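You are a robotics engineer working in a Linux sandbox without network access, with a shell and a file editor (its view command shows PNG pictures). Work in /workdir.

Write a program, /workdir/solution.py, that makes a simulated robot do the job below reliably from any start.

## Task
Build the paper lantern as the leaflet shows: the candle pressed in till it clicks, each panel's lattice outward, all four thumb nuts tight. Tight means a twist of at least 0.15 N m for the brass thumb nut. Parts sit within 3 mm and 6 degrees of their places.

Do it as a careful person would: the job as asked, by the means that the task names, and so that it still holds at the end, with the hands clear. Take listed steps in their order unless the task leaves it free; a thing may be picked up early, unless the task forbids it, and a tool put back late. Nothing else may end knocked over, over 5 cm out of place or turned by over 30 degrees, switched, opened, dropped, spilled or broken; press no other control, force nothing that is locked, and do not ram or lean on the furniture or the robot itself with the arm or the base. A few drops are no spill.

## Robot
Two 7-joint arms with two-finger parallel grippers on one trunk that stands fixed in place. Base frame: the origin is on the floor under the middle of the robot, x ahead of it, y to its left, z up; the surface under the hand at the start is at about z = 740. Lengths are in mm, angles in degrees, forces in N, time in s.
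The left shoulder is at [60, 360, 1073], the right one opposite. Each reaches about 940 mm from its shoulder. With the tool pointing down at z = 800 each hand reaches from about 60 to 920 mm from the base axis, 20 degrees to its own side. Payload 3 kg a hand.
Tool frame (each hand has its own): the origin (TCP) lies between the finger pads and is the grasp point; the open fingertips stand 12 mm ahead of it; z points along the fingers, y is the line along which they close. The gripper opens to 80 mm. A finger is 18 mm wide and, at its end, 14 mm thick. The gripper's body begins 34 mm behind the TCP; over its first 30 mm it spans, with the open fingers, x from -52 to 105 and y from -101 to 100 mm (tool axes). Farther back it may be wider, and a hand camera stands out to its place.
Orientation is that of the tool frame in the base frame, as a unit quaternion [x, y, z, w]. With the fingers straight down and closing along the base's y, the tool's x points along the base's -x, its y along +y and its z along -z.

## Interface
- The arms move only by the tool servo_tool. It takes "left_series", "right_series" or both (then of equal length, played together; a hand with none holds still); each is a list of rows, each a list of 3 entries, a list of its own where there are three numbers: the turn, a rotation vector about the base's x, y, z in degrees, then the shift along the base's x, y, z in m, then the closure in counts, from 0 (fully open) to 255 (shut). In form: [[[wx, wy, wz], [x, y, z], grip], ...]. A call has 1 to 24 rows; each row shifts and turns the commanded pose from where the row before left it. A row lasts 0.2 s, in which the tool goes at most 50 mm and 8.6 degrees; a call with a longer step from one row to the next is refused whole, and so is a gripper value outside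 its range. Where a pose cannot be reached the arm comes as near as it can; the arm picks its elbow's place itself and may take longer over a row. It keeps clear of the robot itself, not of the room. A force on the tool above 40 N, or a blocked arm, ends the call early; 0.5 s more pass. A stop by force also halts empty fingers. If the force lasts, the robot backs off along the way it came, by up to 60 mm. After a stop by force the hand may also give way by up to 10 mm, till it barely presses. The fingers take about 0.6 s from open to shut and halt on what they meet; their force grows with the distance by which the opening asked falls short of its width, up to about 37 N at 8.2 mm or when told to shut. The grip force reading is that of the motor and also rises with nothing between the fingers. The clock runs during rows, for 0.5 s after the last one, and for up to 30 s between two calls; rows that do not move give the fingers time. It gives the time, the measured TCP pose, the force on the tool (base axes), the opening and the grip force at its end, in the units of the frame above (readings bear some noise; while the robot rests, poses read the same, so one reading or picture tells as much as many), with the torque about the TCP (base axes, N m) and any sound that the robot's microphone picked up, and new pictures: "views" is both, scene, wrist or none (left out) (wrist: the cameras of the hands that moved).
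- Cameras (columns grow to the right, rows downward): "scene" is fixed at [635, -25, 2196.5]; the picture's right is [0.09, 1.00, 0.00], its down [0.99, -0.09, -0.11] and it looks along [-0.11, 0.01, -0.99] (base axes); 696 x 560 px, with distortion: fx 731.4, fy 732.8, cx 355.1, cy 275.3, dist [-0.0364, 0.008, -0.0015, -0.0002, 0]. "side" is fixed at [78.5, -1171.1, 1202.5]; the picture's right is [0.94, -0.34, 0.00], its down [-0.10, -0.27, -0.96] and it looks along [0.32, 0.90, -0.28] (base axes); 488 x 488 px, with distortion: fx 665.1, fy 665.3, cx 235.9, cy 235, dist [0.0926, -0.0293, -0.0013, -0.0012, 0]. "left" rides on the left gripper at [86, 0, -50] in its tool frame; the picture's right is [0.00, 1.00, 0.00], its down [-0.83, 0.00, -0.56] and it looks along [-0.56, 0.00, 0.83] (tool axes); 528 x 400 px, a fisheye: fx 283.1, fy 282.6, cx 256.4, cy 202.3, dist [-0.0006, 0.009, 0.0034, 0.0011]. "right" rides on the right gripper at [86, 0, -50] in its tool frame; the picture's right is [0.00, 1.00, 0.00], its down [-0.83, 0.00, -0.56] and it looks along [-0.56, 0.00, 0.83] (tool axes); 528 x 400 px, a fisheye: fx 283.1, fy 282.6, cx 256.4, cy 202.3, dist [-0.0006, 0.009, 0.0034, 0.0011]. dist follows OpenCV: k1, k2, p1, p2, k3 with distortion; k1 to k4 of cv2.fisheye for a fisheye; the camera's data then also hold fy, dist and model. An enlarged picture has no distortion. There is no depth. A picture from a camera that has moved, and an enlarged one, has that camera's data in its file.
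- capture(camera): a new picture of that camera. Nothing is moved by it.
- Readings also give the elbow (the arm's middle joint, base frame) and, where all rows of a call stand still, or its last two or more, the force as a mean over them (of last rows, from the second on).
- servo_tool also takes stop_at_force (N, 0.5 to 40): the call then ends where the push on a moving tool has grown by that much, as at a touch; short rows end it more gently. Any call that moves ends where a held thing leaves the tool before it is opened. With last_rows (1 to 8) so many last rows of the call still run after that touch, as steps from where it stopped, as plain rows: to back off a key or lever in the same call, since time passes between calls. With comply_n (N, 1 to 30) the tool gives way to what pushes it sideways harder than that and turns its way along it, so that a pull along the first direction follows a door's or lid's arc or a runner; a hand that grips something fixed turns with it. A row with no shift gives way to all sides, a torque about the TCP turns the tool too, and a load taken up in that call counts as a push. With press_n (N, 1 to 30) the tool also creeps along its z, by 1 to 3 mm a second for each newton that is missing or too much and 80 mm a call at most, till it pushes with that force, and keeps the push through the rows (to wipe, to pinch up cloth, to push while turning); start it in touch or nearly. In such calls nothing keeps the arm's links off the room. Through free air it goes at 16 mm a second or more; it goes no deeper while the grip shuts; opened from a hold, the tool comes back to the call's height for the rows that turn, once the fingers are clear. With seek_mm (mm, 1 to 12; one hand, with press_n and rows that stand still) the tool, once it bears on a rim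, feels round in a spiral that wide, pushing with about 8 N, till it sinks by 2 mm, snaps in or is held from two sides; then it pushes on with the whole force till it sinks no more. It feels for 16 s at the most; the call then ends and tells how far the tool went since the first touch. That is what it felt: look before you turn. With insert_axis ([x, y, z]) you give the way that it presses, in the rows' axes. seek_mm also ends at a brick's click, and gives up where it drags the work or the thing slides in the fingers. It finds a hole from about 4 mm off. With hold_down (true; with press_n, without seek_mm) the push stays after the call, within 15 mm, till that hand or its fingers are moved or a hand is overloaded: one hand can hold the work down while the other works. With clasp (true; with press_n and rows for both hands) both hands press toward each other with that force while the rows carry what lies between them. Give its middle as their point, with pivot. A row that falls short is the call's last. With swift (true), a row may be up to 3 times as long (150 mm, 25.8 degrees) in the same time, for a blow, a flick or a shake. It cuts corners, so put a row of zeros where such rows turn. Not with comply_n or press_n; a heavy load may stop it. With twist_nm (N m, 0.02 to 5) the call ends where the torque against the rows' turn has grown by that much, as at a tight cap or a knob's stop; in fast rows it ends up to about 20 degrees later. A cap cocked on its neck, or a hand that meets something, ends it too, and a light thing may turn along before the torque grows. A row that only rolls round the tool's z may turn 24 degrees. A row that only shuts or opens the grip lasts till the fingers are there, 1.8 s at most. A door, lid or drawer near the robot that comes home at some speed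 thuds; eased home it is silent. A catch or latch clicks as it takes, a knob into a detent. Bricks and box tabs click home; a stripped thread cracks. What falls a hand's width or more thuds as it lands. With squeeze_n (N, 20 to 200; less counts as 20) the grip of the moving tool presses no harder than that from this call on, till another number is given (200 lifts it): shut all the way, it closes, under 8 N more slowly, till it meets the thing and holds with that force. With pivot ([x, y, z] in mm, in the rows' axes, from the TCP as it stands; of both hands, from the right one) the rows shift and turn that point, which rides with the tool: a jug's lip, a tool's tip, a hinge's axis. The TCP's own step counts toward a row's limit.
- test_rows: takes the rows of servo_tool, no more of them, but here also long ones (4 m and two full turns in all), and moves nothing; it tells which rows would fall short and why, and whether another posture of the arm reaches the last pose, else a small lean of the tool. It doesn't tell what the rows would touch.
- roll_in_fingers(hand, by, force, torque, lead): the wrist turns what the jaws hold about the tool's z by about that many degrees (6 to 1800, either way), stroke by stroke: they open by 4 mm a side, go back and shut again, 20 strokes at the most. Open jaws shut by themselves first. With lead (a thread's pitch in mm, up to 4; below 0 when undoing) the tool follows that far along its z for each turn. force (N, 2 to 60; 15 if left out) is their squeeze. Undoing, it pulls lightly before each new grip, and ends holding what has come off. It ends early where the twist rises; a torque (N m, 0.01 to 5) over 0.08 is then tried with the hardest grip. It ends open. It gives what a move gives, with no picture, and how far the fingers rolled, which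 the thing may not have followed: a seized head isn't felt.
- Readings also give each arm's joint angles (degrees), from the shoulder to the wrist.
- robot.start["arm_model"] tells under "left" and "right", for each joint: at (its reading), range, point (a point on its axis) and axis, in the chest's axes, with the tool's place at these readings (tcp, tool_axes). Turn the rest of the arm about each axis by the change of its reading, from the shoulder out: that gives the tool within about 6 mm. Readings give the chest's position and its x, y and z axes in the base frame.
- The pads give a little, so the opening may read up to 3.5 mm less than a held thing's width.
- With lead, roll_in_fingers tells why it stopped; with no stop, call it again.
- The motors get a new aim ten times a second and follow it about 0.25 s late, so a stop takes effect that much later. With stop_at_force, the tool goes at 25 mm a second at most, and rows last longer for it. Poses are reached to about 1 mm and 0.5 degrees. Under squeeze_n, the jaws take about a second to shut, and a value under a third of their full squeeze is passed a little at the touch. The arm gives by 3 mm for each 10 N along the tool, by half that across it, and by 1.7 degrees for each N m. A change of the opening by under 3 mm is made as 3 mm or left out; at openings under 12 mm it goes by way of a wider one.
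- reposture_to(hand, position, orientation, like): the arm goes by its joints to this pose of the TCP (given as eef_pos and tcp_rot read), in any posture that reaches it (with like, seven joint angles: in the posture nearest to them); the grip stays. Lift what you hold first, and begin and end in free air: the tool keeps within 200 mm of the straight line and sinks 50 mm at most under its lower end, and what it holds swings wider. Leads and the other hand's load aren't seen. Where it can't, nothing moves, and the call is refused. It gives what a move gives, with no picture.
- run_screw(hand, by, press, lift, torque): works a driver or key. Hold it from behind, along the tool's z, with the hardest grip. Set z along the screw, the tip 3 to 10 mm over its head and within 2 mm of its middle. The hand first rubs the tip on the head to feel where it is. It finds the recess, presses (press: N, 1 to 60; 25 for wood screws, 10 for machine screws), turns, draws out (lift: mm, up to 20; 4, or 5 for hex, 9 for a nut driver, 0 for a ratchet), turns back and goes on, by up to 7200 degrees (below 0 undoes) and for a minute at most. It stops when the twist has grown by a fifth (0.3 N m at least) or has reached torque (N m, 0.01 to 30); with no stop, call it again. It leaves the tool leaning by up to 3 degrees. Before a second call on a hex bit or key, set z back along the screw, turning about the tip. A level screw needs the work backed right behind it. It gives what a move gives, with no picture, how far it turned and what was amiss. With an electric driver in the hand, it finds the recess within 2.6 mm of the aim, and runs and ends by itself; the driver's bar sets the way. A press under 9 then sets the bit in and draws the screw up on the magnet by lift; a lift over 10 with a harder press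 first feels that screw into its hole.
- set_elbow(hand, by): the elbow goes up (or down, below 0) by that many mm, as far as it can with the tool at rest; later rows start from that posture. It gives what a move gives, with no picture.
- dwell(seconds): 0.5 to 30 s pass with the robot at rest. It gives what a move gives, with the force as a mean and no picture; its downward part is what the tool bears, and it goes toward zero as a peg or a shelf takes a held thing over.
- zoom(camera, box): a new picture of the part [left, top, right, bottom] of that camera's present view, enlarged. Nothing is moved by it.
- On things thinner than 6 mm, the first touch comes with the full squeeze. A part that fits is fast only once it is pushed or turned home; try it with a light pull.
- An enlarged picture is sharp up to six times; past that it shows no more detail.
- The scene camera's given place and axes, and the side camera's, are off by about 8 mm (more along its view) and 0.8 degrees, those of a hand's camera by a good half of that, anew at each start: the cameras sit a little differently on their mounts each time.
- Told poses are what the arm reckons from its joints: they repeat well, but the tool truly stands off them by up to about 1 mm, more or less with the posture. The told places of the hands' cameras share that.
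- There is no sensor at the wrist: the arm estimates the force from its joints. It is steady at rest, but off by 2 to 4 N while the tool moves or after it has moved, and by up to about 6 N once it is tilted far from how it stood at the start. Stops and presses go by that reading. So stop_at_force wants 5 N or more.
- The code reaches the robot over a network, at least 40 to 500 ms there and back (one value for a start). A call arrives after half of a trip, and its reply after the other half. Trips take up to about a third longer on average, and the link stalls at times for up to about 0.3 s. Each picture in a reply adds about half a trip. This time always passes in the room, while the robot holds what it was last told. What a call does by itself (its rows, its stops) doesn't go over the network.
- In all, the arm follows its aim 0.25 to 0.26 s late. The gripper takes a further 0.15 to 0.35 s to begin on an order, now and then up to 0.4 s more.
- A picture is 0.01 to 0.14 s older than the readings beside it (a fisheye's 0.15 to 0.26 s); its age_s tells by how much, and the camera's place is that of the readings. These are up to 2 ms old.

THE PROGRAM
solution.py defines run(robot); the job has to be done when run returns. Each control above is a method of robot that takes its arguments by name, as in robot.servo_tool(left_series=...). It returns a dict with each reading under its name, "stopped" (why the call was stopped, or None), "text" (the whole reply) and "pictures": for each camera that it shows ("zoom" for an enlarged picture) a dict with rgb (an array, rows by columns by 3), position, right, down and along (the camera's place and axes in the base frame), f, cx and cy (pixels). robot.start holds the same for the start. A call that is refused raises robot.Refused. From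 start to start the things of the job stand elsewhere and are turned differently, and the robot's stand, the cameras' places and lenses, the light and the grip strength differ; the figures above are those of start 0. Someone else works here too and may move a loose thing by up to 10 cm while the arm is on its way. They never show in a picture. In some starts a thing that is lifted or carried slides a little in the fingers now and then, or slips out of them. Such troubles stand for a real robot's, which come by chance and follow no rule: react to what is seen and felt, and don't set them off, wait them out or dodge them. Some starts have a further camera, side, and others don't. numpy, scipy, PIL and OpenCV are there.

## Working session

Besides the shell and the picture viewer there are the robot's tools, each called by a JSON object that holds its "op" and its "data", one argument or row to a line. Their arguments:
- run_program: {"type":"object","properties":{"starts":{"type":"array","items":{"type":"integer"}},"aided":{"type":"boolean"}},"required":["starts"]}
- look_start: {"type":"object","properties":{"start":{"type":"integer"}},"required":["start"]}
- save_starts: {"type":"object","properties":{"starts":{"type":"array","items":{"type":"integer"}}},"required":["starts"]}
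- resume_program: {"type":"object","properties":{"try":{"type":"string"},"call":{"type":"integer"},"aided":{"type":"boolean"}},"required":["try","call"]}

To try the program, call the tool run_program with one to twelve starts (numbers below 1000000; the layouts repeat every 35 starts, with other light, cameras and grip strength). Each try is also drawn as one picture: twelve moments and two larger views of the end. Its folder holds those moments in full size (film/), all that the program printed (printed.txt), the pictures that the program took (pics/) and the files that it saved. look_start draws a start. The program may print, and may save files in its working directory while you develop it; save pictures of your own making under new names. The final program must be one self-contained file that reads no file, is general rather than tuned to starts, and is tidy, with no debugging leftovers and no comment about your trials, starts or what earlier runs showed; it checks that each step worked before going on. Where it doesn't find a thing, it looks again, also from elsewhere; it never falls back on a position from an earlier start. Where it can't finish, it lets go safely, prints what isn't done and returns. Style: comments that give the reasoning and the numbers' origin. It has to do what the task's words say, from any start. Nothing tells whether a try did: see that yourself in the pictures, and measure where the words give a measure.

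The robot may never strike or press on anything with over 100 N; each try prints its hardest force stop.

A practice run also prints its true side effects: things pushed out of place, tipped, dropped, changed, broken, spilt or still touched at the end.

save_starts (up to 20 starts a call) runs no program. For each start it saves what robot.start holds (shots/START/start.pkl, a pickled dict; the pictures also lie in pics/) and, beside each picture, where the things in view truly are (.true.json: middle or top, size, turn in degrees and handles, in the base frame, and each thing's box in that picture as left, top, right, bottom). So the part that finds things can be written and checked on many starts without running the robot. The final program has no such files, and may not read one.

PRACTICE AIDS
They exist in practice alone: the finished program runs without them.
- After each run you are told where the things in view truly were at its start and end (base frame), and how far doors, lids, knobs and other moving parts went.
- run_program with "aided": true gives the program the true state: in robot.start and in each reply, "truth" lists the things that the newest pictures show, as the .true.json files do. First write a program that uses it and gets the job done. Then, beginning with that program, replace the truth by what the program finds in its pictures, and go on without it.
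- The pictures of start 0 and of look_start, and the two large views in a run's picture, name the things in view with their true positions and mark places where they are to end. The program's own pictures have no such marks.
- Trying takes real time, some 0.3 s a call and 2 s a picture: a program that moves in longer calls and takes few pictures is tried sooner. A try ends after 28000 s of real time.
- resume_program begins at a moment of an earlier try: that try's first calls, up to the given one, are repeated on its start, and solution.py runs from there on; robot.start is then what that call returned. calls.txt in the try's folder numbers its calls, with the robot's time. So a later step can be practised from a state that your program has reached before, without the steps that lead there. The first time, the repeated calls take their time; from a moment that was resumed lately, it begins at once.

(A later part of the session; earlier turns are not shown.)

```bash
cd /workdir; cat src/b_camera.py src/c_vision.py
```

```text
# ---------------------------------------------------------------------------------------------
# Pictures
# ---------------------------------------------------------------------------------------------

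# The hand camera on its mount as it is told (columns: right, down, along, place in the tool frame).
MOUNT = pose(86.3, 0, -50, yaw=90, roll=-34.22)

# Pictures are scaled so that the table has this colour. Each material then has a typical
# log(R/G), log(G/B) and log(G/table's G); the first two rise in shade. Per material: the three
# means, the slopes of the first two against the third, and the three spreads.
TABLE_COLOUR = np.array([120.0, 145.0, 115.0])
COLOURS = np.array([
    [-0.18, 0.22, -0.10, 0.00, -0.03, 0.030, 0.06, 0.45],   # GREEN
    [0.26, 0.30, -1.10, -0.12, -0.13, 0.085, 0.09, 0.60],   # DARK
    [0.29, 0.48, -0.50, -0.17, -0.25, 0.055, 0.08, 0.45],   # WOOD
    [0.07, 0.32, 0.10, -0.09, -0.17, 0.040, 0.06, 0.40],    # PALE
    [0.42, 1.30, -1.00, -0.10, 0.00, 0.200, 0.42, 0.65],    # BRASS
    [-0.03, 0.10, 0.45, -0.03, -0.20, 0.040, 0.07, 0.30],   # WHITE
    [0.00, 0.10, -2.30, 0.00, 0.00, 0.150, 0.18, 0.65],     # BLACK
], np.float32)


def likelihoods(rgb):
    """How well each colour suits each material; the last entry stands for anything else."""
    red, green, blue = np.moveaxis(np.log(rgb + 4), -1, 0)[..., None]
    shade = green - np.log(np.float32(TABLE_COLOUR[1])) - COLOURS[:, 2]
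    misfit = (((red - green - COLOURS[:, 0] - COLOURS[:, 3] * shade) / COLOURS[:, 5]) ** 2
              + ((green - blue - COLOURS[:, 1] - COLOURS[:, 4] * shade) / COLOURS[:, 6]) ** 2
              + (shade / COLOURS[:, 7]) ** 2)
    density = (1 + misfit / 8) ** -5.5 / COLOURS[:, 5:].prod(1)
    return np.concatenate([density, np.full_like(red, 0.3)], -1)


def told_pose(picture):
    T = np.eye(4)
    T[:3, :3] = Rotation.from_matrix(np.c_[picture["right"], picture["down"], picture["along"]]).as_matrix()
    T[:3, 3] = picture["position"]
    return T


def colour_balance(picture):
    """The gains that give the table its colour, from a wide picture that it fills for the most part."""
    rgb = picture["rgb"][40:280, 100:-100].reshape(-1, 3).astype(float) + 1
    greenish = (rgb[:, 1] > 1.01 * rgb[:, 0]) & (rgb[:, 1] > 1.12 * rgb[:, 2])
    return TABLE_COLOUR / np.median(rgb[greenish] if greenish.mean() > 0.1 else rgb, axis=0)


class Lens:
    """Maps points in the camera's axes to pixels (of the fisheye, or of an enlargement)."""

    def __init__(self, picture):
        self.focal = np.array([picture["f"], picture.get("fy", picture["f"])])
        self.middle = np.array([picture["cx"], picture["cy"]])
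        self.size = np.array(picture["rgb"].shape[1::-1])
        self.fisheye = picture["dist"] if picture.get("model") == "fisheye" else None

    def project(self, points):
        radius = np.maximum(np.hypot(points[..., 0], points[..., 1]), 1e-9)
        angle = np.arctan2(radius, points[..., 2])
        if self.fisheye is None:
            spread = np.tan(np.minimum(angle, 1.5))
        else:
            spread = angle * np.polyval([*self.fisheye[::-1], 1], angle ** 2)
        return self.middle + self.focal * points[..., :2] * (spread / radius)[..., None]

    def rays(self):
        """The direction of each pixel, row after row."""
        flat = (np.indices(self.size).T.reshape(-1, 2) - self.middle) / self.focal
        angles = np.linspace(0, 1.4, 200)
        spreads = (self.project(np.c_[np.sin(angles), 0 * angles, np.cos(angles)])[:, 0] - self.middle[0]) / self.focal[0]
        angle = np.interp(np.linalg.norm(flat, axis=1), spreads, angles)
        return np.c_[unit(flat) * np.sin(angle)[:, None], np.cos(angle)]


class View:
    """A hand camera's picture with its colour cast taken out, and where the camera was."""

    def __init__(self, picture, mount, balance, screens):
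        self.lens = Lens(picture)
        self.tool = told_pose(picture) @ inverse(MOUNT)
        self.mount = mount
        self.rgb = (picture["rgb"] * balance).astype(np.float32)
        self.screens = [Thing("hand", self.tool, solids=screens)]   # the hand hides things too
        self._materials = None

    @property
    def camera(self):
        return self.tool @ self.mount.pose

    @property
    def materials(self):
        """For each pixel, the chance that it shows each material."""
        if self._materials is None:
            odds = likelihoods(cv2.GaussianBlur(self.rgb, (0, 0), 0.7))
            self._materials = odds / odds.sum(-1, keepdims=True)
        return self._materials

    def project(self, points):
        return self.lens.project(apply(inverse(self.camera), points))

    def shows(self, pixels):
        inside = ((pixels >= 1) & (pixels <= self.lens.size - 2)).all(-1)
        if self.lens.fisheye is not None:   # the fisheye's corners are black
            inside &= np.linalg.norm((pixels - self.lens.middle) / self.lens.focal, axis=-1) < 1.05
        return inside

    def colours(self, pixels):
        """Pixels come as rows by columns by 2."""
        grid = pixels.astype(np.float32)
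        return cv2.remap(self.rgb, grid[..., 0], grid[..., 1], cv2.INTER_LINEAR, borderMode=cv2.BORDER_REPLICATE)

    def cast(self, points, things):
        origin = self.camera[:3, 3]
        return cast(origin, unit(points - origin), [*things, *self.screens])

    def uncovered(self, things):
        """The pixels that neither the hand nor one of these things takes up."""
        free = np.ones(self.rgb.shape[:2], np.uint8)
        for thing in [*things, *self.screens]:
            for solid in thing.solids:
                points = apply(inverse(self.camera) @ thing.pose, np.r_[solid.corners, solid.edge_points])
                points = points[points[:, 2] > 0.2 * np.linalg.norm(points, axis=1)]
                if len(points) > 2:
                    cv2.fillConvexPoly(free, cv2.convexHull(np.round(self.lens.project(points)).astype(np.int32)), 0)
        return free > 0

    def surprise(self, things):
        """For each pixel and material, how much likelier that is than what these things would show
        there; and how far off they are."""
        shape = self.rgb.shape[:2]
        expected, reach = cast(self.camera[:3, 3], self.lens.rays() @ self.camera[:3, :3].T, [*things, *self.screens])
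        expected, reach = expected.reshape(*shape, 1), reach.reshape(shape)
        return (self.materials - np.take_along_axis(self.materials, expected, -1)) * (expected != HAND), reach

    def look_up(self, points, uncovered):
        """The pixel (row, column) of each point, and whether the picture tells anything there."""
        pixels = self.project(points)
        columns, rows = np.moveaxis(np.clip(np.round(pixels), 0, self.lens.size - 1).astype(int), -1, 0)
        return rows, columns, self.shows(pixels) & uncovered[rows, columns]


def hand_solids(opening):
    """A cover for what the camera sees of its own hand."""
    solids = [box(HAND, 60, 210, (-100, -29))]
    for side in (-1, 1):
        inner = side * opening / 2
        solids += [box(HAND, 18.4, (inner, inner + side * 14.5), (-7, 11)),
                   box(HAND, 23, (inner + side * 7, inner + side * 28), (-34, -5))]
    return solids


def fingertips(T, opening):
    """The black pads and the white ends of the fingers behind them. Only the edges around the
    faces toward the camera are plain enough to measure."""
    tips = Thing("fingertips", T, solids=[
        box(material, 18, side * (opening / 2 + np.array(depths)), (-5, 10.35))
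        for side in (-1, 1) for material, depths in ((BLACK, (0.3, 9.6)), (WHITE, (9.6, 13.9)))])
    x, y, z = tips.edge_points.T
    plain = (x > 8.9) & (np.abs(y) > opening / 2 + 2) & (np.abs(y) < opening / 2 + 13) & (z > -4)
    tips.edge_points, tips.edge_tangents = tips.edge_points[plain], tips.edge_tangents[plain]
    return tips
# ---------------------------------------------------------------------------------------------
# Finding things by their colours
# ---------------------------------------------------------------------------------------------

CELL = 5.0
GRID = np.stack(np.meshgrid(np.arange(200, 1150, CELL), np.arange(-800, 800, CELL), indexing="ij"), -1)


def grid_at(height):
    return np.concatenate([GRID, np.full((*GRID.shape[:2], 1), height)], -1)


def cell_at(points):
    index = np.round((points[..., :2] - GRID[0, 0]) / CELL).clip(0, np.array(GRID.shape[:2]) - 1)
    return tuple(index.astype(int).T)


def cells_near(point, radius):
    return np.linalg.norm(GRID - point[:2], axis=-1) < radius


def material_map(views, things, material, height):
    """For each cell of the table: the views' summed chances of that material at that height,
    and how many views show the cell past the known things."""
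    total, count = np.zeros(GRID.shape[:2]), np.zeros(GRID.shape[:2])
    for view in views:
        rows, columns, shown = view.look_up(grid_at(height), view.uncovered(things))
        total += view.materials[rows, columns, material] * shown
        count += shown
    return total, count


def appearance(view, group):
    """Sample points of the group as this view would see it, and of the table right around it:
    their places, materials and weights. Small patches weigh more than their area."""
    origin = view.camera[:3, 3]
    corners = np.concatenate([thing.corners() for thing in group])
    shadow = origin + (corners - origin) * ((origin[2] - TABLE) / np.maximum(origin[2] - corners[:, 2:], 20))
    askew = pose(yaw=yaw_of(group[0].pose) + 17)   # so that no row of samples runs along an edge
    shadow = apply(inverse(askew), shadow)
    low, high = shadow.min(0) - 10, shadow.max(0) + 10
    step = np.sqrt(np.prod((high - low)[:2]) / 900)
    x, y = np.meshgrid(np.arange(low[0], high[0], step), np.arange(low[1], high[1], step))
    spots = apply(askew, np.c_[x.ravel(), y.ravel(), np.full(x.size, TABLE)])
    rays = unit(spots - origin)
    material, reach = cast(origin, rays, group)
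    hit = np.isfinite(reach)
    used = ndimage.binary_dilation(hit.reshape(x.shape), iterations=max(2, int(7 / step))).ravel()
    spots[hit] = origin + rays[hit] * reach[hit, None]
    weights = np.bincount(material[used])[material[used]] ** -0.5
    return spots[used], material[used], weights / weights.sum()


def match(views, masks, group, shifts):
    """How well the group, shifted over the table by each of these, suits the views: 0 to 1."""
    total, seen = 0.05, 0.15   # a place that no view shows scores a third
    for view, uncovered in zip(views, masks):
        points, material, weights = appearance(view, group)
        rows, columns, shown = view.look_up(points + shifts[:, None], uncovered)
        total = total + (view.materials[rows, columns, material] * shown) @ weights
        seen = seen + shown @ weights
    return total / seen


def settle_on(views, masks, group, radius, symmetry):
    """Moves the group to its best match within that radius, in ever finer steps; gives the score."""
    thing = group[0]
    turns = np.arange(-symmetry / 2, symmetry / 2, 15.0) if symmetry else [0]
    for step in (radius / 4, radius / 10, min(radius / 24, 1.5)):
        span = np.arange(-4, 5) * step if step > radius / 5 else np.arange(-2, 3) * step
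        shifts = np.array([(x, y, 0) for x in span for y in span])
        middle, start, best = pose(*thing.corners().mean(0)), thing.pose, (-1, None)
        for turn in turns:
            thing.pose = middle @ pose(yaw=turn) @ inverse(middle) @ start
            scores = match(views, masks, group, shifts)
            if scores.max() > best[0]:
                best = scores.max(), pose(*shifts[scores.argmax()]) @ thing.pose
        thing.pose = best[1]
        if symmetry:
            turns = np.arange(-2, 3) * (turns[1] - turns[0]) / 3
    return best[0]


# Per kind: the material that gives it away and that material's height over the table, the size
# of the patch, and the turn after which the thing looks the same (0: any).
CLUES = {
    "post stand": (PALE, 28, 100, 90), "panel stand": (PALE, 26, 130, 180), "base": (DARK, 30, 130, 90),
    "frame": (DARK, 14, 150, 90), "candle": (WHITE, 25, 35, 180), "nut": (BRASS, 13, 20, 0),
    "post": (WOOD, 15, 50, 180), "panel": (WHITE, 4, 100, 180),
}


def search(views, group, others, where):
    """Moves the group to one place among these cells after another whose colours suit it, the most
    promising first. On a thing they suit to 0.45 or more, and on most others to less than 0.3."""
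    thing = group[0]
    material, height, size, symmetry = CLUES[thing.kind]
    total, count = material_map(views, others, material, TABLE + height)
    green, green_count = material_map(views, others, GREEN, TABLE)
    # A likely place has much of the material, and table all around it.
    green = (green + 0.07) / (green_count + 0.1)
    inner, outer = int(1.6 * size / CELL), int(1.6 * size / CELL) + 6
    ring = ((outer ** 2 * ndimage.uniform_filter(green, outer) - inner ** 2 * ndimage.uniform_filter(green, inner))
            / (outer ** 2 - inner ** 2)).clip(0)
    promise = ndimage.uniform_filter(total / (count + 0.1), int(size / CELL)) * ring ** 2 * where
    masks = [view.uncovered(others) for view in views]
    start, middle = thing.pose, thing.corners().mean(0)
    for _ in range(8):
        if promise.max() < 0.02:
            return
        spot = GRID[np.unravel_index(promise.argmax(), promise.shape)]
        promise[cells_near(spot, 0.6 * size)] = 0
        thing.pose = pose(*(spot - middle[:2])) @ start
        score = settle_on(views, masks, group, 0.45 * size, symmetry)
        score *= (np.sqrt(ring) * where)[cell_at(thing.middle())]
        promise[cells_near(thing.middle(), 0.5 * size)] = 0
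        if score > 0.3:
            yield score


def hunt(views, surprises, thing, rest, where, aloft):
    """Moves a fallen thing to where, among these cells, it best explains colours that nothing else
    does, by breeding from random poses; gives the score, up to 1 for each view. rest: a pose in
    which it can lie on the table. aloft: whether it may also lie higher, or lean."""
    random = np.random.default_rng(0)
    corners = np.concatenate([solid.corners for solid in thing.solids])
    centre = (corners.min(0) + corners.max(0)) / 2
    solids = [solid for solid in thing.solids if solid.material != BLACK]
    points = np.concatenate([0.8 * solid.edge_points + 0.2 * solid.corners.mean(0) for solid in solids]) - centre
    materials = np.concatenate([np.full(len(solid.edge_points), solid.material) for solid in solids])
    chosen = random.permutation(len(points))[:48]
    points, materials, corners = points[chosen], materials[chosen], corners - centre

    def rate(genes):
        """A pose's genes: x, y, yaw; its lean about x and y, and the height of its lowest corner."""
        turns = Rotation.from_euler("zxy", genes[:, 2:5], degrees=True).as_matrix() @ rest[:3, :3]
        places = np.c_[genes[:, :2], TABLE + np.abs(genes[:, 5]) - (turns[:, 2] @ corners.T).min(1)]
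        cloud = places[:, None] + points @ turns.transpose(0, 2, 1)
        scores = -np.linalg.norm(genes[:, 3:] / (300, 300, 1000), axis=1) - 9 * ~where[cell_at(places)]
        for view, (surprise, reach) in zip(views, surprises):
            rows, columns, shown = view.look_up(cloud, reach > 0)
            shown &= reach[rows, columns] > np.linalg.norm(cloud - view.camera[:3, 3], axis=-1) - 3
            scores += (surprise[rows, columns, materials] * shown).mean(1)
        return scores, turns, places

    free, count = np.repeat([1, aloft], 3), int(np.clip(3 * where.sum(), 3000, 30000))
    genes = random.uniform((-3, -3, 0, -45, -45, 0), (3, 3, 360, 45, 45, 190), (count, 6)) * free
    genes[::2, 3:] = 0
    genes[:, :2] += random.choice(GRID[where], count)
    for step in np.geomspace(8, 0.4, 20):
        genes = genes[np.argsort(-rate(genes)[0])[:60]]
        genes = np.r_[genes, np.repeat(genes, 6, 0) + random.normal(0, step, (360, 6)) * free * (random.random((360, 6)) < 0.6)]
    scores, turns, places = rate(genes[:1])
    found = pose(*places[0])
    found[:3, :3] = turns[0]
    thing.pose = found @ pose(*-centre)
    return scores[0]


# ---------------------------------------------------------------------------------------------
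# Measuring things by their edges
# ---------------------------------------------------------------------------------------------

PROFILE = np.arange(-15, 16)


def find_edges(view, points, tangents, things, span):
    """For the model's edge points that this view shows between two materials: their indices,
    their directions across the edge in the picture, pixels per mm, and where the picture has
    such an edge within span mm (with a weight, 0 where it has none)."""
    origin = view.camera[:3, 3]
    index = np.flatnonzero(view.shows(view.project(points)))
    across = np.cross(tangents[index], unit(points[index] - origin))
    slanted = np.linalg.norm(across, axis=1) > 0.15
    index, across = index[slanted], unit(across[slanted])
    first, first_reach = view.cast(points[index] - 0.04 * across, things)
    second, second_reach = view.cast(points[index] + 0.04 * across, things)
    nearest = np.minimum(first_reach, second_reach) - np.linalg.norm(points[index] - origin, axis=1)
    usable = (first != second) & (first != HAND) & (second != HAND) & (np.abs(nearest) < 4.0)
    index, across, first, second = index[usable], across[usable], first[usable], second[usable]
    if not len(index):
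        return None
    pixels = view.project(points[index])
    along = unit(view.project(points[index] + 0.5 * tangents[index]) - pixels)
    normal = view.project(points[index] + across) - pixels
    normal -= along * (normal * along).sum(1, keepdims=True)
    scale = np.linalg.norm(normal, axis=1)
    normal = unit(normal)
    step = np.maximum(span * scale / 12, 0.8)
    line = pixels[:, None] + normal[:, None] * (step[:, None] * PROFILE)[..., None]
    colours = np.mean([view.colours(line + k * along[:, None]) for k in (-2, -1, 0, 1, 2)], axis=0)
    # An edge is a peak of the colour's change, with the first material before it and the second after.
    change = np.linalg.norm(colours[:, 2:] - colours[:, :-2], axis=2)
    odds = np.log(likelihoods(colours) + 0.3)
    rows = np.arange(len(index))
    verdict = odds[rows, :, first] - odds[rows, :, second]
    plausible = np.clip((verdict[:, :-6] - verdict[:, 6:]) / 3 - 0.2, 0, 1)
    before, peak, after = change[:, 1:-3], change[:, 2:-2], change[:, 3:-1]
    offsets = step[:, None] * PROFILE[3:-3]
    nearness = np.exp(-0.5 * (offsets / np.maximum(0.7 * span * scale, 1.5)[:, None]) ** 2)
    merit = np.sqrt(peak) * plausible * nearness * (peak >= before) * (peak > after) * (peak > 5)
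    merit *= view.shows(line[:, :-6]) & view.shows(line[:, 6:])
    best = merit.argmax(1)
    before, peak, after = before[rows, best], peak[rows, best], after[rows, best]
    found = offsets[rows, best] + step * 0.5 * (after - before) / np.maximum(2 * peak - before - after, 1e-3)
    weight = (merit[rows, best] > 0.3) * plausible[rows, best] * np.minimum(peak / 20, 1)
    return index, normal, scale, pixels + normal * (found * (weight > 0))[:, None], weight


def fit(views, unknowns, things, span, parts=None):
    """Moves things till their edges lie on those in the views; gives each part's share that do.

    unknowns: for each thing to move, how far it may be off along and about the axes of its own
    frame, or of a pose given as a third entry. things: all that may hide them or lie behind them.
    parts: the things whose edges count, if not the unknowns.
    """
    parts = parts or [unknown[0] for unknown in unknowns]
    things = list({id(thing): thing for thing in [*parts, *things]}.values())
    owner = np.concatenate([np.full(len(part.edge_points), k) for k, part in enumerate(parts)])
    movers = [(thing, thing.place, inverse(thing.pose) @ about[0] if about else np.eye(4))
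              for thing, _, *about in unknowns]
    freedom = np.concatenate([unknown[1] for unknown in unknowns]).astype(float)
    basis = np.diag(freedom)[freedom > 0]
    change = np.zeros(len(basis))

    def move(amounts):
        for (thing, start, about), (x, y, z, roll, pitch, yaw) in zip(movers, (amounts @ basis).reshape(-1, 6)):
            thing.place = start @ about @ pose(x, y, z, yaw, pitch, roll) @ inverse(about)
        return np.concatenate([apply(part.pose, part.edge_points) for part in parts])

    def misses(amounts):
        points = move(amounts)
        return np.concatenate([((view.project(points[index]) - target) * normal).sum(1) / scale
                               for view, (index, normal, scale, target, _) in seen])

    for span in np.geomspace(span, 0.5, max(2, int(np.log2(span) + 3))):
        points = move(change)
        tangents = np.concatenate([part.edge_tangents @ part.pose[:3, :3].T for part in parts])
        seen = [(view, find_edges(view, points, tangents, things, span)) for view in views]
        seen = [(view, edges) for view, edges in seen if edges is not None]
        if not seen:
            return np.zeros(len(parts))
        index, scale, weight = (np.concatenate([edges[k] for _, edges in seen]) for k in (0, 2, 4))
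        noise = np.hypot(0.1, 0.4 / scale)
        for _ in range(4):
            miss = misses(change)
            slope = np.stack([(misses(change + 0.01 * e) - miss) / 0.01 for e in np.eye(len(basis))], 1)
            trust = weight / noise ** 2 / (1 + (miss / np.hypot(1.5 * noise, span / 4)) ** 2) ** 2
            # Neighbouring samples err alike, so a part's count as no more than 40 for each view.
            trust *= np.minimum(1, 40 * len(seen) / np.bincount(owner[index])[owner[index]])
            change -= np.linalg.solve(slope.T @ (trust[:, None] * slope) + np.eye(len(basis)),
                                      slope.T @ (trust * miss) + change)
    agree = (weight > 0) & (np.abs(misses(change)) < 0.3 + 2.5 * noise)
    return np.bincount(owner[index], agree, len(parts)) / np.maximum(np.bincount(owner[index], None, len(parts)), 8)


# ---------------------------------------------------------------------------------------------
# Which way round a part is
# ---------------------------------------------------------------------------------------------


def brightness(view, points, things):
    """The picture's log brightness at these points, nan where something hides them."""
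    pixels = view.project(points)
    hidden = view.cast(points, things)[1] < np.linalg.norm(points - view.camera[:3, 3], axis=1) - 0.5
    return np.where(view.shows(pixels) & ~hidden, np.log(view.colours(pixels[None])[0].mean(1) + 4), np.nan)


def contrast(view, frame, marks, flank, things):
    """How much brighter (or darker, below 0) these marks are than both of what lies flank mm to
    either side of them, along the frame's y; for the marks that the view shows."""
    left, middle, right = (brightness(view, apply(frame, np.add(marks, [0, side * flank, 0])), things)
                           for side in (-1, 0, 1))
    contrasts = middle - np.clip(middle, np.minimum(left, right), np.maximum(left, right))
    return contrasts[np.isfinite(contrasts)]


def groove_turn(views, post, things):
    """The turn that brings the model's grooves onto the post's, or None if the views don't tell.
    A groove shows as a dark strip in a face and as a dark notch in the top; plain wood varies by
    a few percent. Of two opposite faces just one has a groove."""
    notch = [(x, y, POST_LENGTH) for x in (6.5, 7.5, 8.5) for y in (-1, 0, 1)]
    strip = [(10, y, z) for z in range(30, 125, 10) for y in (-1, 1)]
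    evidence = np.zeros(4)
    for side in range(4):
        for view in views:
            for marks in (notch, strip):
                contrasts = contrast(view, post.pose @ pose(yaw=90 * side), marks, 6.5, things)
                if len(contrasts) > 5:
                    evidence[side] += np.clip(np.median(np.abs(contrasts)) / 0.15 - 1, -1, 1)
    x, y = evidence[:2] - evidence[2:]
    return None if min(abs(x), abs(y)) < 0.6 else np.degrees(np.arctan2(np.sign(y), np.sign(x))) - 45


def wick_turn(views, candle, things):
    """0 if the lying candle's wick is where the model has it, 180 if at the other end, else None.
    It is a pale stub, 5 mm long, against the table."""
    evidence = np.zeros(2)
    for end, (face, outward) in enumerate(((CANDLE_LENGTH, 1), (0, -1))):
        for view in views:
            lines = [contrast(view, candle.pose, [(0, y, face + outward * z) for z in (2.5, 3, 3.5, 4)], 3, things)
                     for y in np.arange(-1.5, 1.6, 0.5)]
            evidence[end] = max([evidence[end]] + [np.median(line) for line in lines if len(line) > 1])
    return None if evidence.max() < 0.1 + 2 * evidence.min() else 180 * evidence.argmax()


def lattice_turn(views, panel, things):
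    """0 if the panel's lattice is where the model has it, 180 if on the other face, else None.
    The lattice has a border of dark wood; the paper covers the other face all over."""
    evidence = 0.0
    for side in (-1, 1):
        border = apply(panel.pose, [(x, 2.25 * side, PANEL_HEIGHT - 4) for x in range(-45, 46, 5)])
        for view in views:
            shown = np.isfinite(brightness(view, border, things))
            if shown.sum() > 8 and abs(unit(view.camera[:3, 3] - border[9]) @ panel.pose[:3, 1]) > 0.25:
                red, green, _ = np.median(view.colours(view.project(border[shown])[None])[0], axis=0) + 4
                # Paper in deep shade is dark too, but not reddish.
                evidence -= side * np.clip(min(np.log(110 / green) / 0.3, (np.log(red / green) - 0.1) / 0.08), -1, 1)
    return None if abs(evidence) < 0.6 else 180 * (evidence < 0)
```

```bash
cd /workdir; cat src/e_plan.py
```

```text
# ---------------------------------------------------------------------------------------------
# Choosing grips and ways
# ---------------------------------------------------------------------------------------------

CLEAR_HEIGHT = 948.0   # the lantern with a nut standing on a stud reaches up to 939
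SLIDERS = ("post", "panel", "candle")   # these can slide some 15 mm in the fingers and still be held


def hand_boxes(opening):
    """The hand as boxes in the tool frame (x, |y| and z, each from and to), as measured in
    pictures. All but the fingers carry a margin of 4 mm."""
    inner = opening / 2
    return np.array([
        [-9.5, 9.5, inner, inner + 15, -5, 10.5], [-6, 6, inner, inner + 15, 10, 12],   # fingertips
        [-11, 11, inner, inner + 19, -10, -5], [-12, 12, inner, inner + 28, -34, -10],  # fingers
        [-21, 21, 0, 105, -110, -33], [-30, 30, 0, 105, -110, -43],                     # body
        [70, 99, 0, 17, -110, -47], [28, 113, 0, 17, -110, -67],                        # camera
        [-57, -28, 0, 34, -110, -41],                                                   # plug
        [-68, 68, 0, 68, -270, -106]])                                                  # wrist


def box_gaps(points, boxes):
    """From the nearest of these points to the nearest of these boxes; 0 inside."""
    outside = np.maximum(boxes[:, None, 0::2] - points, points - boxes[:, None, 1::2]).clip(0)
    return np.sqrt((outside ** 2).sum(-1).min(initial=1e6))


def room(arm, T, opening, obstacles):
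    """How far the hand and the forearm keep off the obstacles at this pose; 0 if they touch them
    or the table."""
    boxes = hand_boxes(opening)
    extremes = np.stack([boxes[:, 0:2], boxes[:, [3, 3]] * [-1, 1], boxes[:, 4:6]], 1) * T[2, :3, None]
    lowest = T[2, 3] + extremes.min(2).sum(1).min()
    if lowest < TABLE + 1:
        return 0.0
    obstacles = obstacles[obstacles[:, 2] > lowest - 25]
    wrist, toward_elbow = arm.forearm(T)
    along = np.clip((obstacles - wrist) @ toward_elbow, 0, FOREARM)
    forearm = np.linalg.norm(obstacles - wrist - np.outer(along, toward_elbow), axis=1).min(initial=1e3) - 75
    fork = cdist(arm.fork(T), obstacles[obstacles[:, 2] > wrist[2] - 150]).min(initial=1e3) - arm.fork_radius
    local = apply(inverse(T), obstacles[np.linalg.norm(obstacles - T[:3, 3], axis=1) < 300])
    local[:, 1] = np.abs(local[:, 1])
    return max(0.0, min(forearm, fork, box_gaps(local, boxes)))


def column_room(arm, T, opening, obstacles, straight=25):
    """The least room on the way up from this pose, whose first part has to be straight."""
    if not (arm.reaches(T) and arm.reaches(raised(T, straight))):
        return 0.0
    least = np.inf
    for height in (0, 15, 35, 60, 90, 130, 180):
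        least = min(least, room(arm, arm.pulled_in(raised(T, height)), opening, obstacles))
        if least == 0:
            break
    return least


def load_room(load, T, obstacles):
    """How far the box around a thing keeps off the obstacles when the thing is at this pose."""
    corners = np.concatenate([solid.corners for solid in load.solids])
    near = obstacles[np.linalg.norm(obstacles - T[:3, 3], axis=1) < 200]
    return box_gaps(apply(inverse(T), near), np.c_[corners.min(0), corners.max(0)].reshape(1, 6))


def route(arm, start, goal, opening, obstacles, load=None, grip=None):
    """A clear way up, across and down, or None. load: what is held, with the tool at grip in its frame."""
    hang, floors = 35.0, [CLEAR_HEIGHT]
    slack = 2.4 if load is not None and load.kind in SLIDERS else 1
    if load is not None:
        corners = apply(inverse(load.pose @ grip), load.corners())
        hang = max(12.0, *(T[2, 3] - apply(T, corners)[:, 2].min() for T in (start, goal)))
        floors = [TABLE + 45, TABLE + 110, CLEAR_HEIGHT]   # what is carried low cannot fall far
    inward = -arm.outward(between(start, goal, 0.5))
    aside = unit(goal[:2, 3] - start[:2, 3])[::-1] * [1, -1]
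    for floor in floors:
        up, over = (raised(T, max(floor + hang - T[2, 3], 0)) for T in (start, goal))
        rising, sinking = (line(a, b) if a[2, 3] != b[2, 3] else [] for a, b in ((start, up), (over, goal)))
        margin = 0 if floor == CLEAR_HEIGHT else 12
        for bulge in (0 * inward, 70 * inward, 60 * aside, -60 * aside, 150 * inward):
            middle = arm.across(up, over, bulge)
            way = [arm.pulled_in(T) for T in rising + middle + sinking]
            margins = [0] * len(rising) + [margin] * len(middle) + [0] * len(sinking)
            if all(room(arm, T, opening, obstacles) > least
                   and (load is None or load_room(load, T @ inverse(grip), obstacles) > 2 + least * slack)
                   for T, least in zip(way, margins)):
                return way
    return None


class Grip:
    """A tool pose in a part's frame, the part's width there, and what speaks against this grip."""

    def __init__(self, place, width, cost):
        self.place, self.width, self.cost = place, width, cost
        self.opening = width + 14 if width > 5 else 12.5   # the panels stand close together


def grips(width, places, yaws, leans, frame=np.eye(4), cost=0.0):
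    """Leaning, and gripping off the first place, are for where nothing else reaches."""
    return [Grip(frame @ tool(*place, yaw, lean), width,
                 cost + abs(lean) / 8 + np.linalg.norm(np.subtract(place, places[0])) / 25)
            for place in places for yaw in yaws for lean in leans]


def both_ways(*angles):
    return [0] + [sign * angle for angle in angles for sign in (-1, 1)]


ALL_ROUND = range(0, 360, 15)
LYING = pose(z=18, pitch=90) @ pose(z=-CANDLE_LENGTH / 2)   # the candle on its side, seen from the table
# The fingertips stand 12 mm ahead of the TCP: these heights keep them 3 mm off what lies below.
GRIPS = {
    "base": [grip for lean in both_ways(10, 20)   # by the cup, which is so low that all its height is needed
             for grip in grips(44, [(0, 0, BASE_TOP + 12.5 + abs(lean) / 8)], ALL_ROUND, [lean])],
    "post": grips(20, [(0, 0, POST_LENGTH - 8)], (0, 90, 180, 270), both_ways(8, 16, 24, 32, 40)),
    # A deep grip is the safer one. The camera has to look past the panel's end, to see its lower corner.
    "panel": [grip for depth, cost in ((15, 0), (9, 1.5), (4.5, 4)) for grip in
              grips(4.5, [(x, 0, PANEL_HEIGHT - depth) for x in both_ways(15, 30)], (0, 180), both_ways(8, 16, 24, 32), cost=cost)
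              if abs((grip.place @ MOUNT)[0, 3]) > 70],
    "frame": [grip for side in (0, 90, 180, 270) for grip in
              grips(26, [(x, 62, 15.5) for x in both_ways(20)], (0, 180), both_ways(10, 20), pose(yaw=side))],
    "nut": grips(23, [(0, 0, 15), (0, 0, 18.5)], ALL_ROUND, [0]),   # upright, to be turned about the tool's axis
    # Taken at a slant while it lies, the candle comes upright at the opposite slant.
    "candle": [Grip(tool(-1, 0, 35, 0, lean), 36, abs(lean - 45) / 8) for lean in (45, 40, 50)]
    + grips(36, [(0, 0, 42)], range(0, 360, 30), both_ways(20), cost=2),   # if it has landed on its foot
}
# For merely moving a part to a better place. Beside the posts the hand may have room only along
# the candle; it is then taken by its ends, above the wick.
ANY_GRIPS = {
    "nut": grips(23, [(0, 0, 16)], ALL_ROUND, both_ways(10, 20, 30))
    + [Grip(pose(yaw=yaw) @ tool(-7 * np.sign(lean), 0, 17, 0, lean), 23, abs(lean) / 8 + 1)   # with the very tips
       for yaw in ALL_ROUND for lean in (30, -30, -36, -42)],
    "candle": [Grip(inverse(LYING) @ pose(x, 0, 18, roll=roll) @ tool(0, 0, 0, yaw, lean) @ pose(z=-1 - abs(roll) / 6),
                    36, abs(lean) / 8 + abs(x) / 8 + abs(roll) / 5)
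               for x in both_ways(17) for roll in both_ways(12, 24) for yaw in (0, 180) for lean in both_ways(15, 30, 42)]
    + [Grip(inverse(LYING) @ pose(z=18) @ tool(0, 0, 0, yaw, lean) @ pose(z=-15.5), CANDLE_LENGTH, 3 + abs(lean) / 8)
       for yaw in (90, 270) for lean in both_ways(15, 30, 42)],
    "frame": GRIPS["frame"],
}
TIPPING = (-46, 32)   # the leans at which the plug and the camera just clear the table
# Heights over its seat at which a part is lined up: just over where it first meets anything.
# A post may have slid; a panel has to pass the studs' tips first, then the tops of the grooves.
LINE_UP = {"candle": (28,), "post": (44, 24), "panel": (158, 134), "frame": (27,), "nut": (16,)}


def grips_as_it_lies(nut, leans):
    """Grips across a nut's flange, however it lies. With the tool at a slant the fingers stay a
    little short, so that their tips still clear the table when the slant is reversed."""
    axis, middle = nut.pose[:3, 2], apply(nut.pose, (0, 0, 10.5))
    yaws = range(0, 360, 20) if abs(axis[2]) > 0.7 else np.degrees(np.arctan2(axis[1], axis[0])) + np.array([0, 180])
    floor = nut.corners()[:, 2].min()
    return [Grip(inverse(nut.pose) @ pose(*middle[:2], floor, yaw) @ tool(-4 * np.sign(lean), 0, 16, 0, lean), 23, abs(lean) / 20)
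            for yaw in yaws for lean in leans]


class Seat(Thing):
    """Where a part is to go, in the lantern, a stand or on the table, and what speaks against this place."""

    def __init__(self, place, holder=None, cost=0.0):
        super().__init__("seat", place, holder, [])
        self.cost = cost
        self.in_lantern = holder is not None and holder.kind == "base"

    def heights(self, kind):
        return LINE_UP[kind] if self.in_lantern or kind == "post" else (25,)

    def taking(self, thing, grip):
        return self


class TiltedSeat(Seat):
    """Its place is that of the tool: the part is set on the table below, as it then hangs."""

    def taking(self, thing, grip):
        place = self.place @ inverse(grip.place)
        lowest = min(apply(place, solid.corners)[:, 2].min() for solid in thing.solids)
        if tilt_of(place) < tilt_of(thing.pose) - 65:
            return Seat(raised(place, TABLE - lowest), cost=self.cost)
        return None


def plans_for(arm, thing, choices, seats, obstacles, tried):
    """Ways (cost, grip, seat) in which this arm can take the thing and set it down. A grip that has
    been tried on it counts as worse."""
    plans = []
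    costs = {grip: grip.cost + 1.2 * tried.count((arm, thing, grip)) for grip in choices}
    for grip in sorted(choices, key=costs.get):
        if plans and costs[grip] > min(plan[0] for plan in plans):
            break
        start = thing.pose @ grip.place
        start_room = column_room(arm, start, grip.opening, obstacles)
        for seat in filter(None, [seat.taking(thing, grip) for seat in seats if start_room > 0]):
            end = seat.pose @ grip.place
            end_room = column_room(arm, end, grip.opening, obstacles, seat.heights(thing.kind)[0])
            if end_room > 0:
                # Room counts most; then a short way for the last joint, well within its range.
                turns = np.array([arm.wrist_turn(start), arm.wrist_turn(end)])
                plans.append((costs[grip] + seat.cost + 5 / (1 + start_room) + 5 / (1 + end_room)
                              + np.ptp(turns) / 300 + np.abs(turns + 30).sum() / 400, grip, seat))
    return plans
```

```bash
cd /workdir; cat src/f_bench.py
```

```text
# ---------------------------------------------------------------------------------------------
# What is where on the table
# ---------------------------------------------------------------------------------------------

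ON_TABLE = (5, 5, 0.4, 0, 0, 4)   # a single picture tells heights less well than the arm does
# How far a part may be off its place in what holds it, along and about its own axes.
PLAY = {"post": (0.5, 0.5, 0, 0.5, 0.5, 2), "panel": (2, 0.5, 0, 2, 0, 1), "frame": (1, 1, 0, 0, 0, 1),
        "candle": (1, 1, 0, 1, 1, 0), "nut": (0.5, 0.5, 0, 0, 0, 0)}
# The ways in which a part can come to lie.
RESTING = {"base": [pose()], "frame": [pose()], "candle": [pose(pitch=90), pose()], "post": [pose(pitch=90)],
           "panel": [pose(roll=90), pose(roll=-90)], "nut": [pose(), pose(roll=180), pose(pitch=90)]}
SEEN = 0.55   # the share of its edges that a part shows where it truly is; a wrong place gives 0.3 or less
SURE = 0.8    # with this share, no better place need be looked for


class Bench:
    """The parts, the room around them, and the arms' ways through it."""

    def __init__(self, robot):
        self.robot = robot
        self.arms = [Arm(robot, "right"), Arm(robot, "left")]
        self.things = []
        self.clutter = np.empty((0, 3))              # the surface of whatever else stands on the table
        self.table = np.ones(GRID.shape[:2], bool)   # the cells that are bare, or bear one of the things
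        self.bare = self.table.copy()                # those that no view shows as anything but bare
        self.field = self.table.copy()               # the cells where the middle of a part may be
        self.overview = []
        self.base = None
        self.calibrated = self.surveyed = False

    def of_kind(self, kind):
        return [thing for thing in self.things if thing.kind == kind]

    def group(self, thing):
        return [thing] + [other for other in self.things if other.sits_in(thing)]

    def others(self, thing):
        return [other for other in self.things if other is not thing and not other.sits_in(thing)]

    def load(self, arm):
        return next((thing for thing in self.things if thing.holder is arm.hand), None)

    def surfaces(self, things):
        return np.concatenate([self.clutter] + [apply(thing.pose, solid.surface) for thing in things for solid in thing.solids])

    def obstacles(self, without=None):
        return self.surfaces(self.others(without))

    # ---- Ways

    def go(self, arm, goal):
        if np.linalg.norm(goal[:3, 3] - arm.aim[:3, 3]) < 6 and np.linalg.norm(turn_between(goal, arm.aim)) < 4:
            return
        load = self.load(arm)
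        grip = None if load is None else inverse(load.place)
        opening = max(arm.opening, 80 * (1 - arm.closure / 255))
        way = route(arm, arm.aim, goal, opening, self.obstacles(arm.hand), load, grip)
        if way is None:
            raise Setback(f"the {arm.name} arm has no clear way")
        arm.travel(way)

    def park(self, arm):
        """High and off to its own side, out of the other arm's way and of its camera's sight."""
        self.go(arm, tool(400, 560 * arm.side, 1120))
        if arm.wound_up() and self.load(arm) is None:
            arm.unwind()

    def use(self, arm):
        for other in self.arms:
            if other is not arm:
                self.park(other)
        return arm

    def nearest_arm(self, T):
        return min(self.arms, key=lambda arm: np.linalg.norm(T[:2, 3] - arm.shoulder[:2]))

    # ---- Looking around

    def look_around(self, shift=0):
        """Wide views of all the table from high up: each hand looks at its own side, into the
        distance and at the middle."""
        views = []
        for arm in self.arms:
            self.use(arm)
            for x, y, lean in ((560, 290, -20), (740, 230, 0), (630, 50, -20)):
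                self.go(arm, arm.pulled_in(tool(x - shift, (y + shift) * arm.side, 1200, lean=lean)))
                views.append(arm.look())
        return views

    def chart(self, smallest):
        """Marks as clutter what the overview shows neither as table nor as a known thing, if it is
        this wide. Its height isn't seen: it is taken to be 90 mm at its near edge and to rise from
        there as the leaflet does, at 60 degrees and to 280 mm."""
        green, shown = [], []
        for view in self.overview:
            rows, columns, seen = view.look_up(grid_at(TABLE), view.uncovered(self.things))
            green.append(seen & (view.materials[rows, columns, GREEN] > 0.5))
            shown.append(seen)
        bare = np.any(green, 0)
        self.bare = bare & (np.sum(green, 0) == np.sum(shown, 0))
        shown = np.any(shown, 0)
        foreign = ndimage.binary_opening(shown & ~bare, np.ones([int(smallest / CELL)] * 2))
        near_things = np.any([self.gap_to(thing) < 30 for thing in self.things], 0)
        patches = ndimage.label(ndimage.binary_opening(bare, np.ones((5, 5))))[0]
        top = np.argwhere(patches == 1 + np.bincount(patches.ravel(), minlength=2)[1:].argmax())
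        top = self.filled(top) & ~foreign
        self.table = top & (shown | near_things)
        if smallest > 60:   # wider than the small parts, which may be yet to find
            self.field = ndimage.binary_erosion(top, iterations=4)
        behind = np.cumsum(bare, 0) > 10   # not the floor before the table
        depth = np.arange(len(GRID))[:, None]
        depth = depth - np.maximum.accumulate(depth * ~foreign, 0)
        heights = (np.minimum(90 + 1.75 * CELL * depth, 280) * (foreign & behind))[::3, ::3]
        inner = ndimage.minimum_filter(heights, 3)
        self.clutter = np.concatenate([grid_at(TABLE + z)[::3, ::3][(heights >= z) & (inner < z + 20)]
                                       for z in range(10, 290, 20)])

    @staticmethod
    def filled(cells):
        """The cells within the convex outline of these."""
        outline = cv2.convexHull(np.round(cells[:, ::-1]).astype(np.int32).copy())
        return cv2.fillConvexPoly(np.zeros(GRID.shape[:2], np.uint8), outline, 1) > 0

    def gap_to(self, thing):
        """From each cell to the thing's outline, as seen from above."""
        return ndimage.distance_transform_edt(~self.filled((thing.corners()[:, :2] - GRID[0, 0]) / CELL)) * CELL

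    def survey(self):
        """Finds the base, learns from it how the cameras sit, then finds the rest from large to small."""
        self.things, self.calibrated = [], False
        self.overview = self.look_around()
        self.chart(200)
        self.base = self.add(Thing("base", pose(z=TABLE)))
        for arm in self.arms[::-1]:
            self.view_fingertips(self.use(arm))
            self.calibrate(arm)
        self.calibrated = True
        post_stand, panel_stand = Thing("post stand", pose(z=TABLE)), Thing("panel stand", pose(z=TABLE, yaw=-90))
        self.add(post_stand, *[Thing("post", pose(30 * i, 30 * j, 28), post_stand) for i, j in CORNERS])
        self.add(panel_stand, *[Thing("panel", pose(0, y, 8), panel_stand) for y in (-60, -20, 20, 60)])
        self.add(Thing("frame", pose(z=TABLE)))
        self.chart(75)
        self.add(Thing("candle", pose(z=TABLE) @ LYING))
        for _ in range(4):   # a nut that the posts hide is looked for again when its turn comes
            nut = Thing("nut", pose(z=TABLE))
            if self.spot(self.overview, nut, self.field):
                self.things.append(nut)
        self.chart(20)
        self.surveyed = True

    def backdrop(self, T, points, cells, things):
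        """The share of these points (tool frame) that a hand's camera sees against these cells."""
        origin = (T @ MOUNT)[:3, 3]
        rays = unit(apply(T, points) - origin)
        spots = origin + rays * ((TABLE - origin[2]) / rays[:, 2:])
        return (cells[cell_at(spots)] & (cast(origin, rays, things)[0] == GREEN)).mean()

    def view_fingertips(self, arm):
        """A camera sits on its mount some 5 mm and half a degree off what is told. Its own
        fingertips show it where it is. The tool leans back to have the bare table behind them."""
        arm.open_to(70)
        around = [(9, side * y, z) for side in (-1, 1) for y in range(28, 58, 4) for z in range(-10, 22, 4)]
        places = [tool(x, y * arm.side, 1030, lean=-40) for x in range(350, 650, 40) for y in range(0, 500, 40)]
        places = [T for T in places if arm.reaches(T) and room(arm, T, 70, self.obstacles()) > 30]
        for _ in range(3):
            best = max(places, key=lambda T: self.backdrop(T, around, self.bare, self.things))
            places = [T for T in places if distance(T, best) > 70]
            self.go(arm, best)
            arm.mount.pose = MOUNT
            arm.own_view = view = arm.zoom(fingertips(arm.hand.pose, arm.opening).corners(), 20)
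            arm.tips, view.screens = fingertips(view.tool, arm.opening), []
            if fit([view], [(arm.mount, (4, 4, 4, 0, 0, 1), np.eye(4))], [], 12, [arm.tips])[0] > 0.8:
                return
        raise Setback(f"the {arm.name} camera doesn't show its fingertips plainly")

    def calibrate(self, arm):
        """Views of the base from all sides, from near and far, show how the camera is turned."""
        views = []
        low = 985 if self.calibrated else 1040   # at first the tall things are not known
        for lookout in ((0, 1120, 200), (90, low), (0, low, 60), (-90, low), (-180, 1050)):
            self.go(arm, arm.lookout(self.base.middle(), *lookout))
            views.append(arm.zoom(self.base.corners()))
        self.base.settle()
        before = arm.mount.pose
        turn, shift = (arm.mount, (0, 0, 0, 0.6, 0.6, 0.2), np.eye(4)), (arm.mount, (4, 4, 4, 0, 0, 0), np.eye(4))
        for span in (12, 2):
            agreement = [fit(views, [(self.base, (5, 5, 0, 0, 0, 3)), turn], self.things, span, [self.base])[0],
                         fit([arm.own_view], [shift], [], 2, [arm.tips])[0]]
        if min(agreement) < SEEN:
            arm.mount.pose = before
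            raise Setback(f"the {arm.name} camera's views don't agree")

    # ---- Finding and measuring one thing

    def measure(self, views, thing, span=6, least=SEEN):
        """Fits the thing, and what it stands in, to the views; gives the share of its edges that
        they show there, or 0 if that is too little."""
        chain = [thing]
        while chain[-1].holder is not None:
            chain.append(chain[-1].holder)
        root = chain.pop()
        if root.kind.endswith("stand"):   # the neighbours lean within their play too
            chain = self.group(root)[1:]
        movers = [root, *chain]
        parts = [thing] + [part for part in self.group(root) if part is not thing]
        start, best = root.place, (0.0, [part.place for part in movers])
        # A panel leans to one side of its slot or the other, by as much as it is thick at its top.
        for lean in (0, -2, 2) if thing.kind == "panel" and root.kind == "panel stand" else (0,):
            root.place = start
            for part in movers:
                part.settle()
            thing.place = thing.place @ pose(roll=lean)
            unknowns = [(root, (4,) * 6 if root.aloft else ON_TABLE, pose(*root.middle()))]
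            unknowns += [(part, PLAY[part.kind]) for part in chain]
            share = fit(views, unknowns, self.things, span, parts)[0]
            root.settle()
            if share > max(least, best[0]):
                best = share, [part.place for part in movers]
            if share > SURE:
                break
        for part, place in zip(movers, best[1]):
            part.place = place
        return best[0]

    def spot(self, views, thing, where):
        """Searches these cells for a thing that stands on the table; tells whether it is there."""
        others, best = self.others(thing), (0.0, thing.pose)
        least = 0.75 if thing.kind in ("candle", "nut") else 0.65   # few edges are more easily matched by chance
        for other in others:
            if other.holder is None and other.kind != "frame":
                where = where & (self.gap_to(other) > CELL)
        for _ in search(views, self.group(thing), others, where):
            # From far off the two cameras differ by a few mm, so each one's views count by themselves.
            for arm in sorted(self.arms, key=lambda arm: arm is not self.nearest_arm(thing.pose)):
                own = [view for view in views if view.mount is arm.mount]
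                share = self.measure(own, thing, 8, least) if own else 0
                if share > SURE:
                    return True
                if share > best[0]:
                    best = share, thing.pose
        thing.pose = best[1]
        return best[0] > 0

    def add(self, thing, *contents):
        """Finds a new thing in the overview, or else in views from elsewhere."""
        self.things += [thing, *contents]
        try:
            if not self.spot(self.overview, thing, self.field):
                self.find_anywhere(thing)
        except Setback:
            del self.things[self.things.index(thing):]
            raise
        return thing

    def find_anywhere(self, thing):
        for shift in (100, -60):
            if self.spot(self.look_around(shift), thing, self.field):
                return
        raise Setback(f"the {thing.kind} is not to be seen")

    def find_again(self, arm, thing):
        """For a thing that isn't where it was: someone may have moved it by up to 100 mm."""
        while thing.holder is not None:
            thing = thing.holder
        middle, views = thing.middle(), []
        near = self.field & cells_near(middle, 160)
        for turn in (0, -70, 70):
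            self.go(arm, arm.lookout(middle, turn, 1120))
            views.append(arm.look())
            if self.spot(views, thing, near):
                return
        if self.load(arm):
            raise Setback(f"the {thing.kind} is not where it was")
        self.find_anywhere(thing)

    # ---- Finding a part that has fallen

    def miss(self, thing):
        """Till it is found, its model lies on the floor, where it is in nobody's way."""
        middle = thing.middle()
        thing.holder, thing.place = None, pose(*middle[:2])

    def missing(self):
        return [thing for thing in self.things if thing.pose[2, 3] == 0]

    def views_from(self, lookouts, sight=None):
        """Views from those of these lookouts that the arm nearest to them gets to."""
        arm, views = self.use(self.nearest_arm(pose(*np.mean([lookout[0] for lookout in lookouts], 0)))), []
        for lookout in lookouts:
            place = arm.lookout(*lookout)
            if arm.reaches(place) and place[0, 3] > 260 and room(arm, place, 80, self.obstacles()) > 5:
                self.go(arm, place)
                views.append(arm.look() if sight is None else arm.zoom(sight, 20))
        return views

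    def identify(self, thing):
        """Looks closely at what may be the thing and tries each way of lying; tells whether one fits."""
        middle, sight = thing.middle(), thing.corners()
        self.miss(thing)
        height = max(middle[2] + 150, 985 + 80 * (np.ptp(sight, axis=0).max() > 100))
        views = self.views_from([(middle, turn, height, 60) for turn in (30, -50, -130)], sight)
        surprises = [view.surprise(self.things) for view in views]
        best = (0.7, None, False)
        for thing.aloft in (False, True):
            for rest in RESTING[thing.kind] if views and best[0] < 0.85 else []:
                hunt(views, surprises, thing, rest, cells_near(middle, 25), thing.aloft)
                share = self.measure(views, thing, 5) - 0.05 * thing.aloft
                if share > best[0]:
                    best = share, thing.pose, thing.aloft
        thing.place, thing.aloft = pose(*middle[:2]) if best[1] is None else best[1], best[2]
        return best[1] is not None

    def look_for(self, thing, seats):
        """Finds a missing part: in one of these seats, or else ever farther from where it was lost."""
        lost, decoys = thing.place, []
        point = lost[:3, 3]
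        for radius, lookouts in ((220, [(point, turn, 1080) for turn in (30, -50, -130)]),
                                 (380, [(point + (140 * i, 140 * j, 0), -30, 1100) for i, j in CORNERS]), (900, None)):
            views = self.views_from(lookouts) if lookouts else self.look_around()
            for seat in seats if views else []:
                thing.sit(seat)
                if self.measure([view for view in views if view.mount is views[0].mount], thing, 8, 0.7):
                    return True
            for _ in range(3 if views else 0):
                thing.holder, thing.place = None, lost
                surprises = [view.surprise(self.things + decoys) for view in views]
                score, thing.place = max(((hunt(views, surprises, thing, rest, self.field & cells_near(point, radius), True),
                                           thing.place) for rest in RESTING[thing.kind]), key=lambda entry: entry[0])
                decoy = Thing(thing.kind, thing.place)
                if score < 0.3:
                    break
                if self.identify(thing):
                    return True
                decoys.append(decoy)
            thing.holder, thing.place = None, lost
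        return False
```

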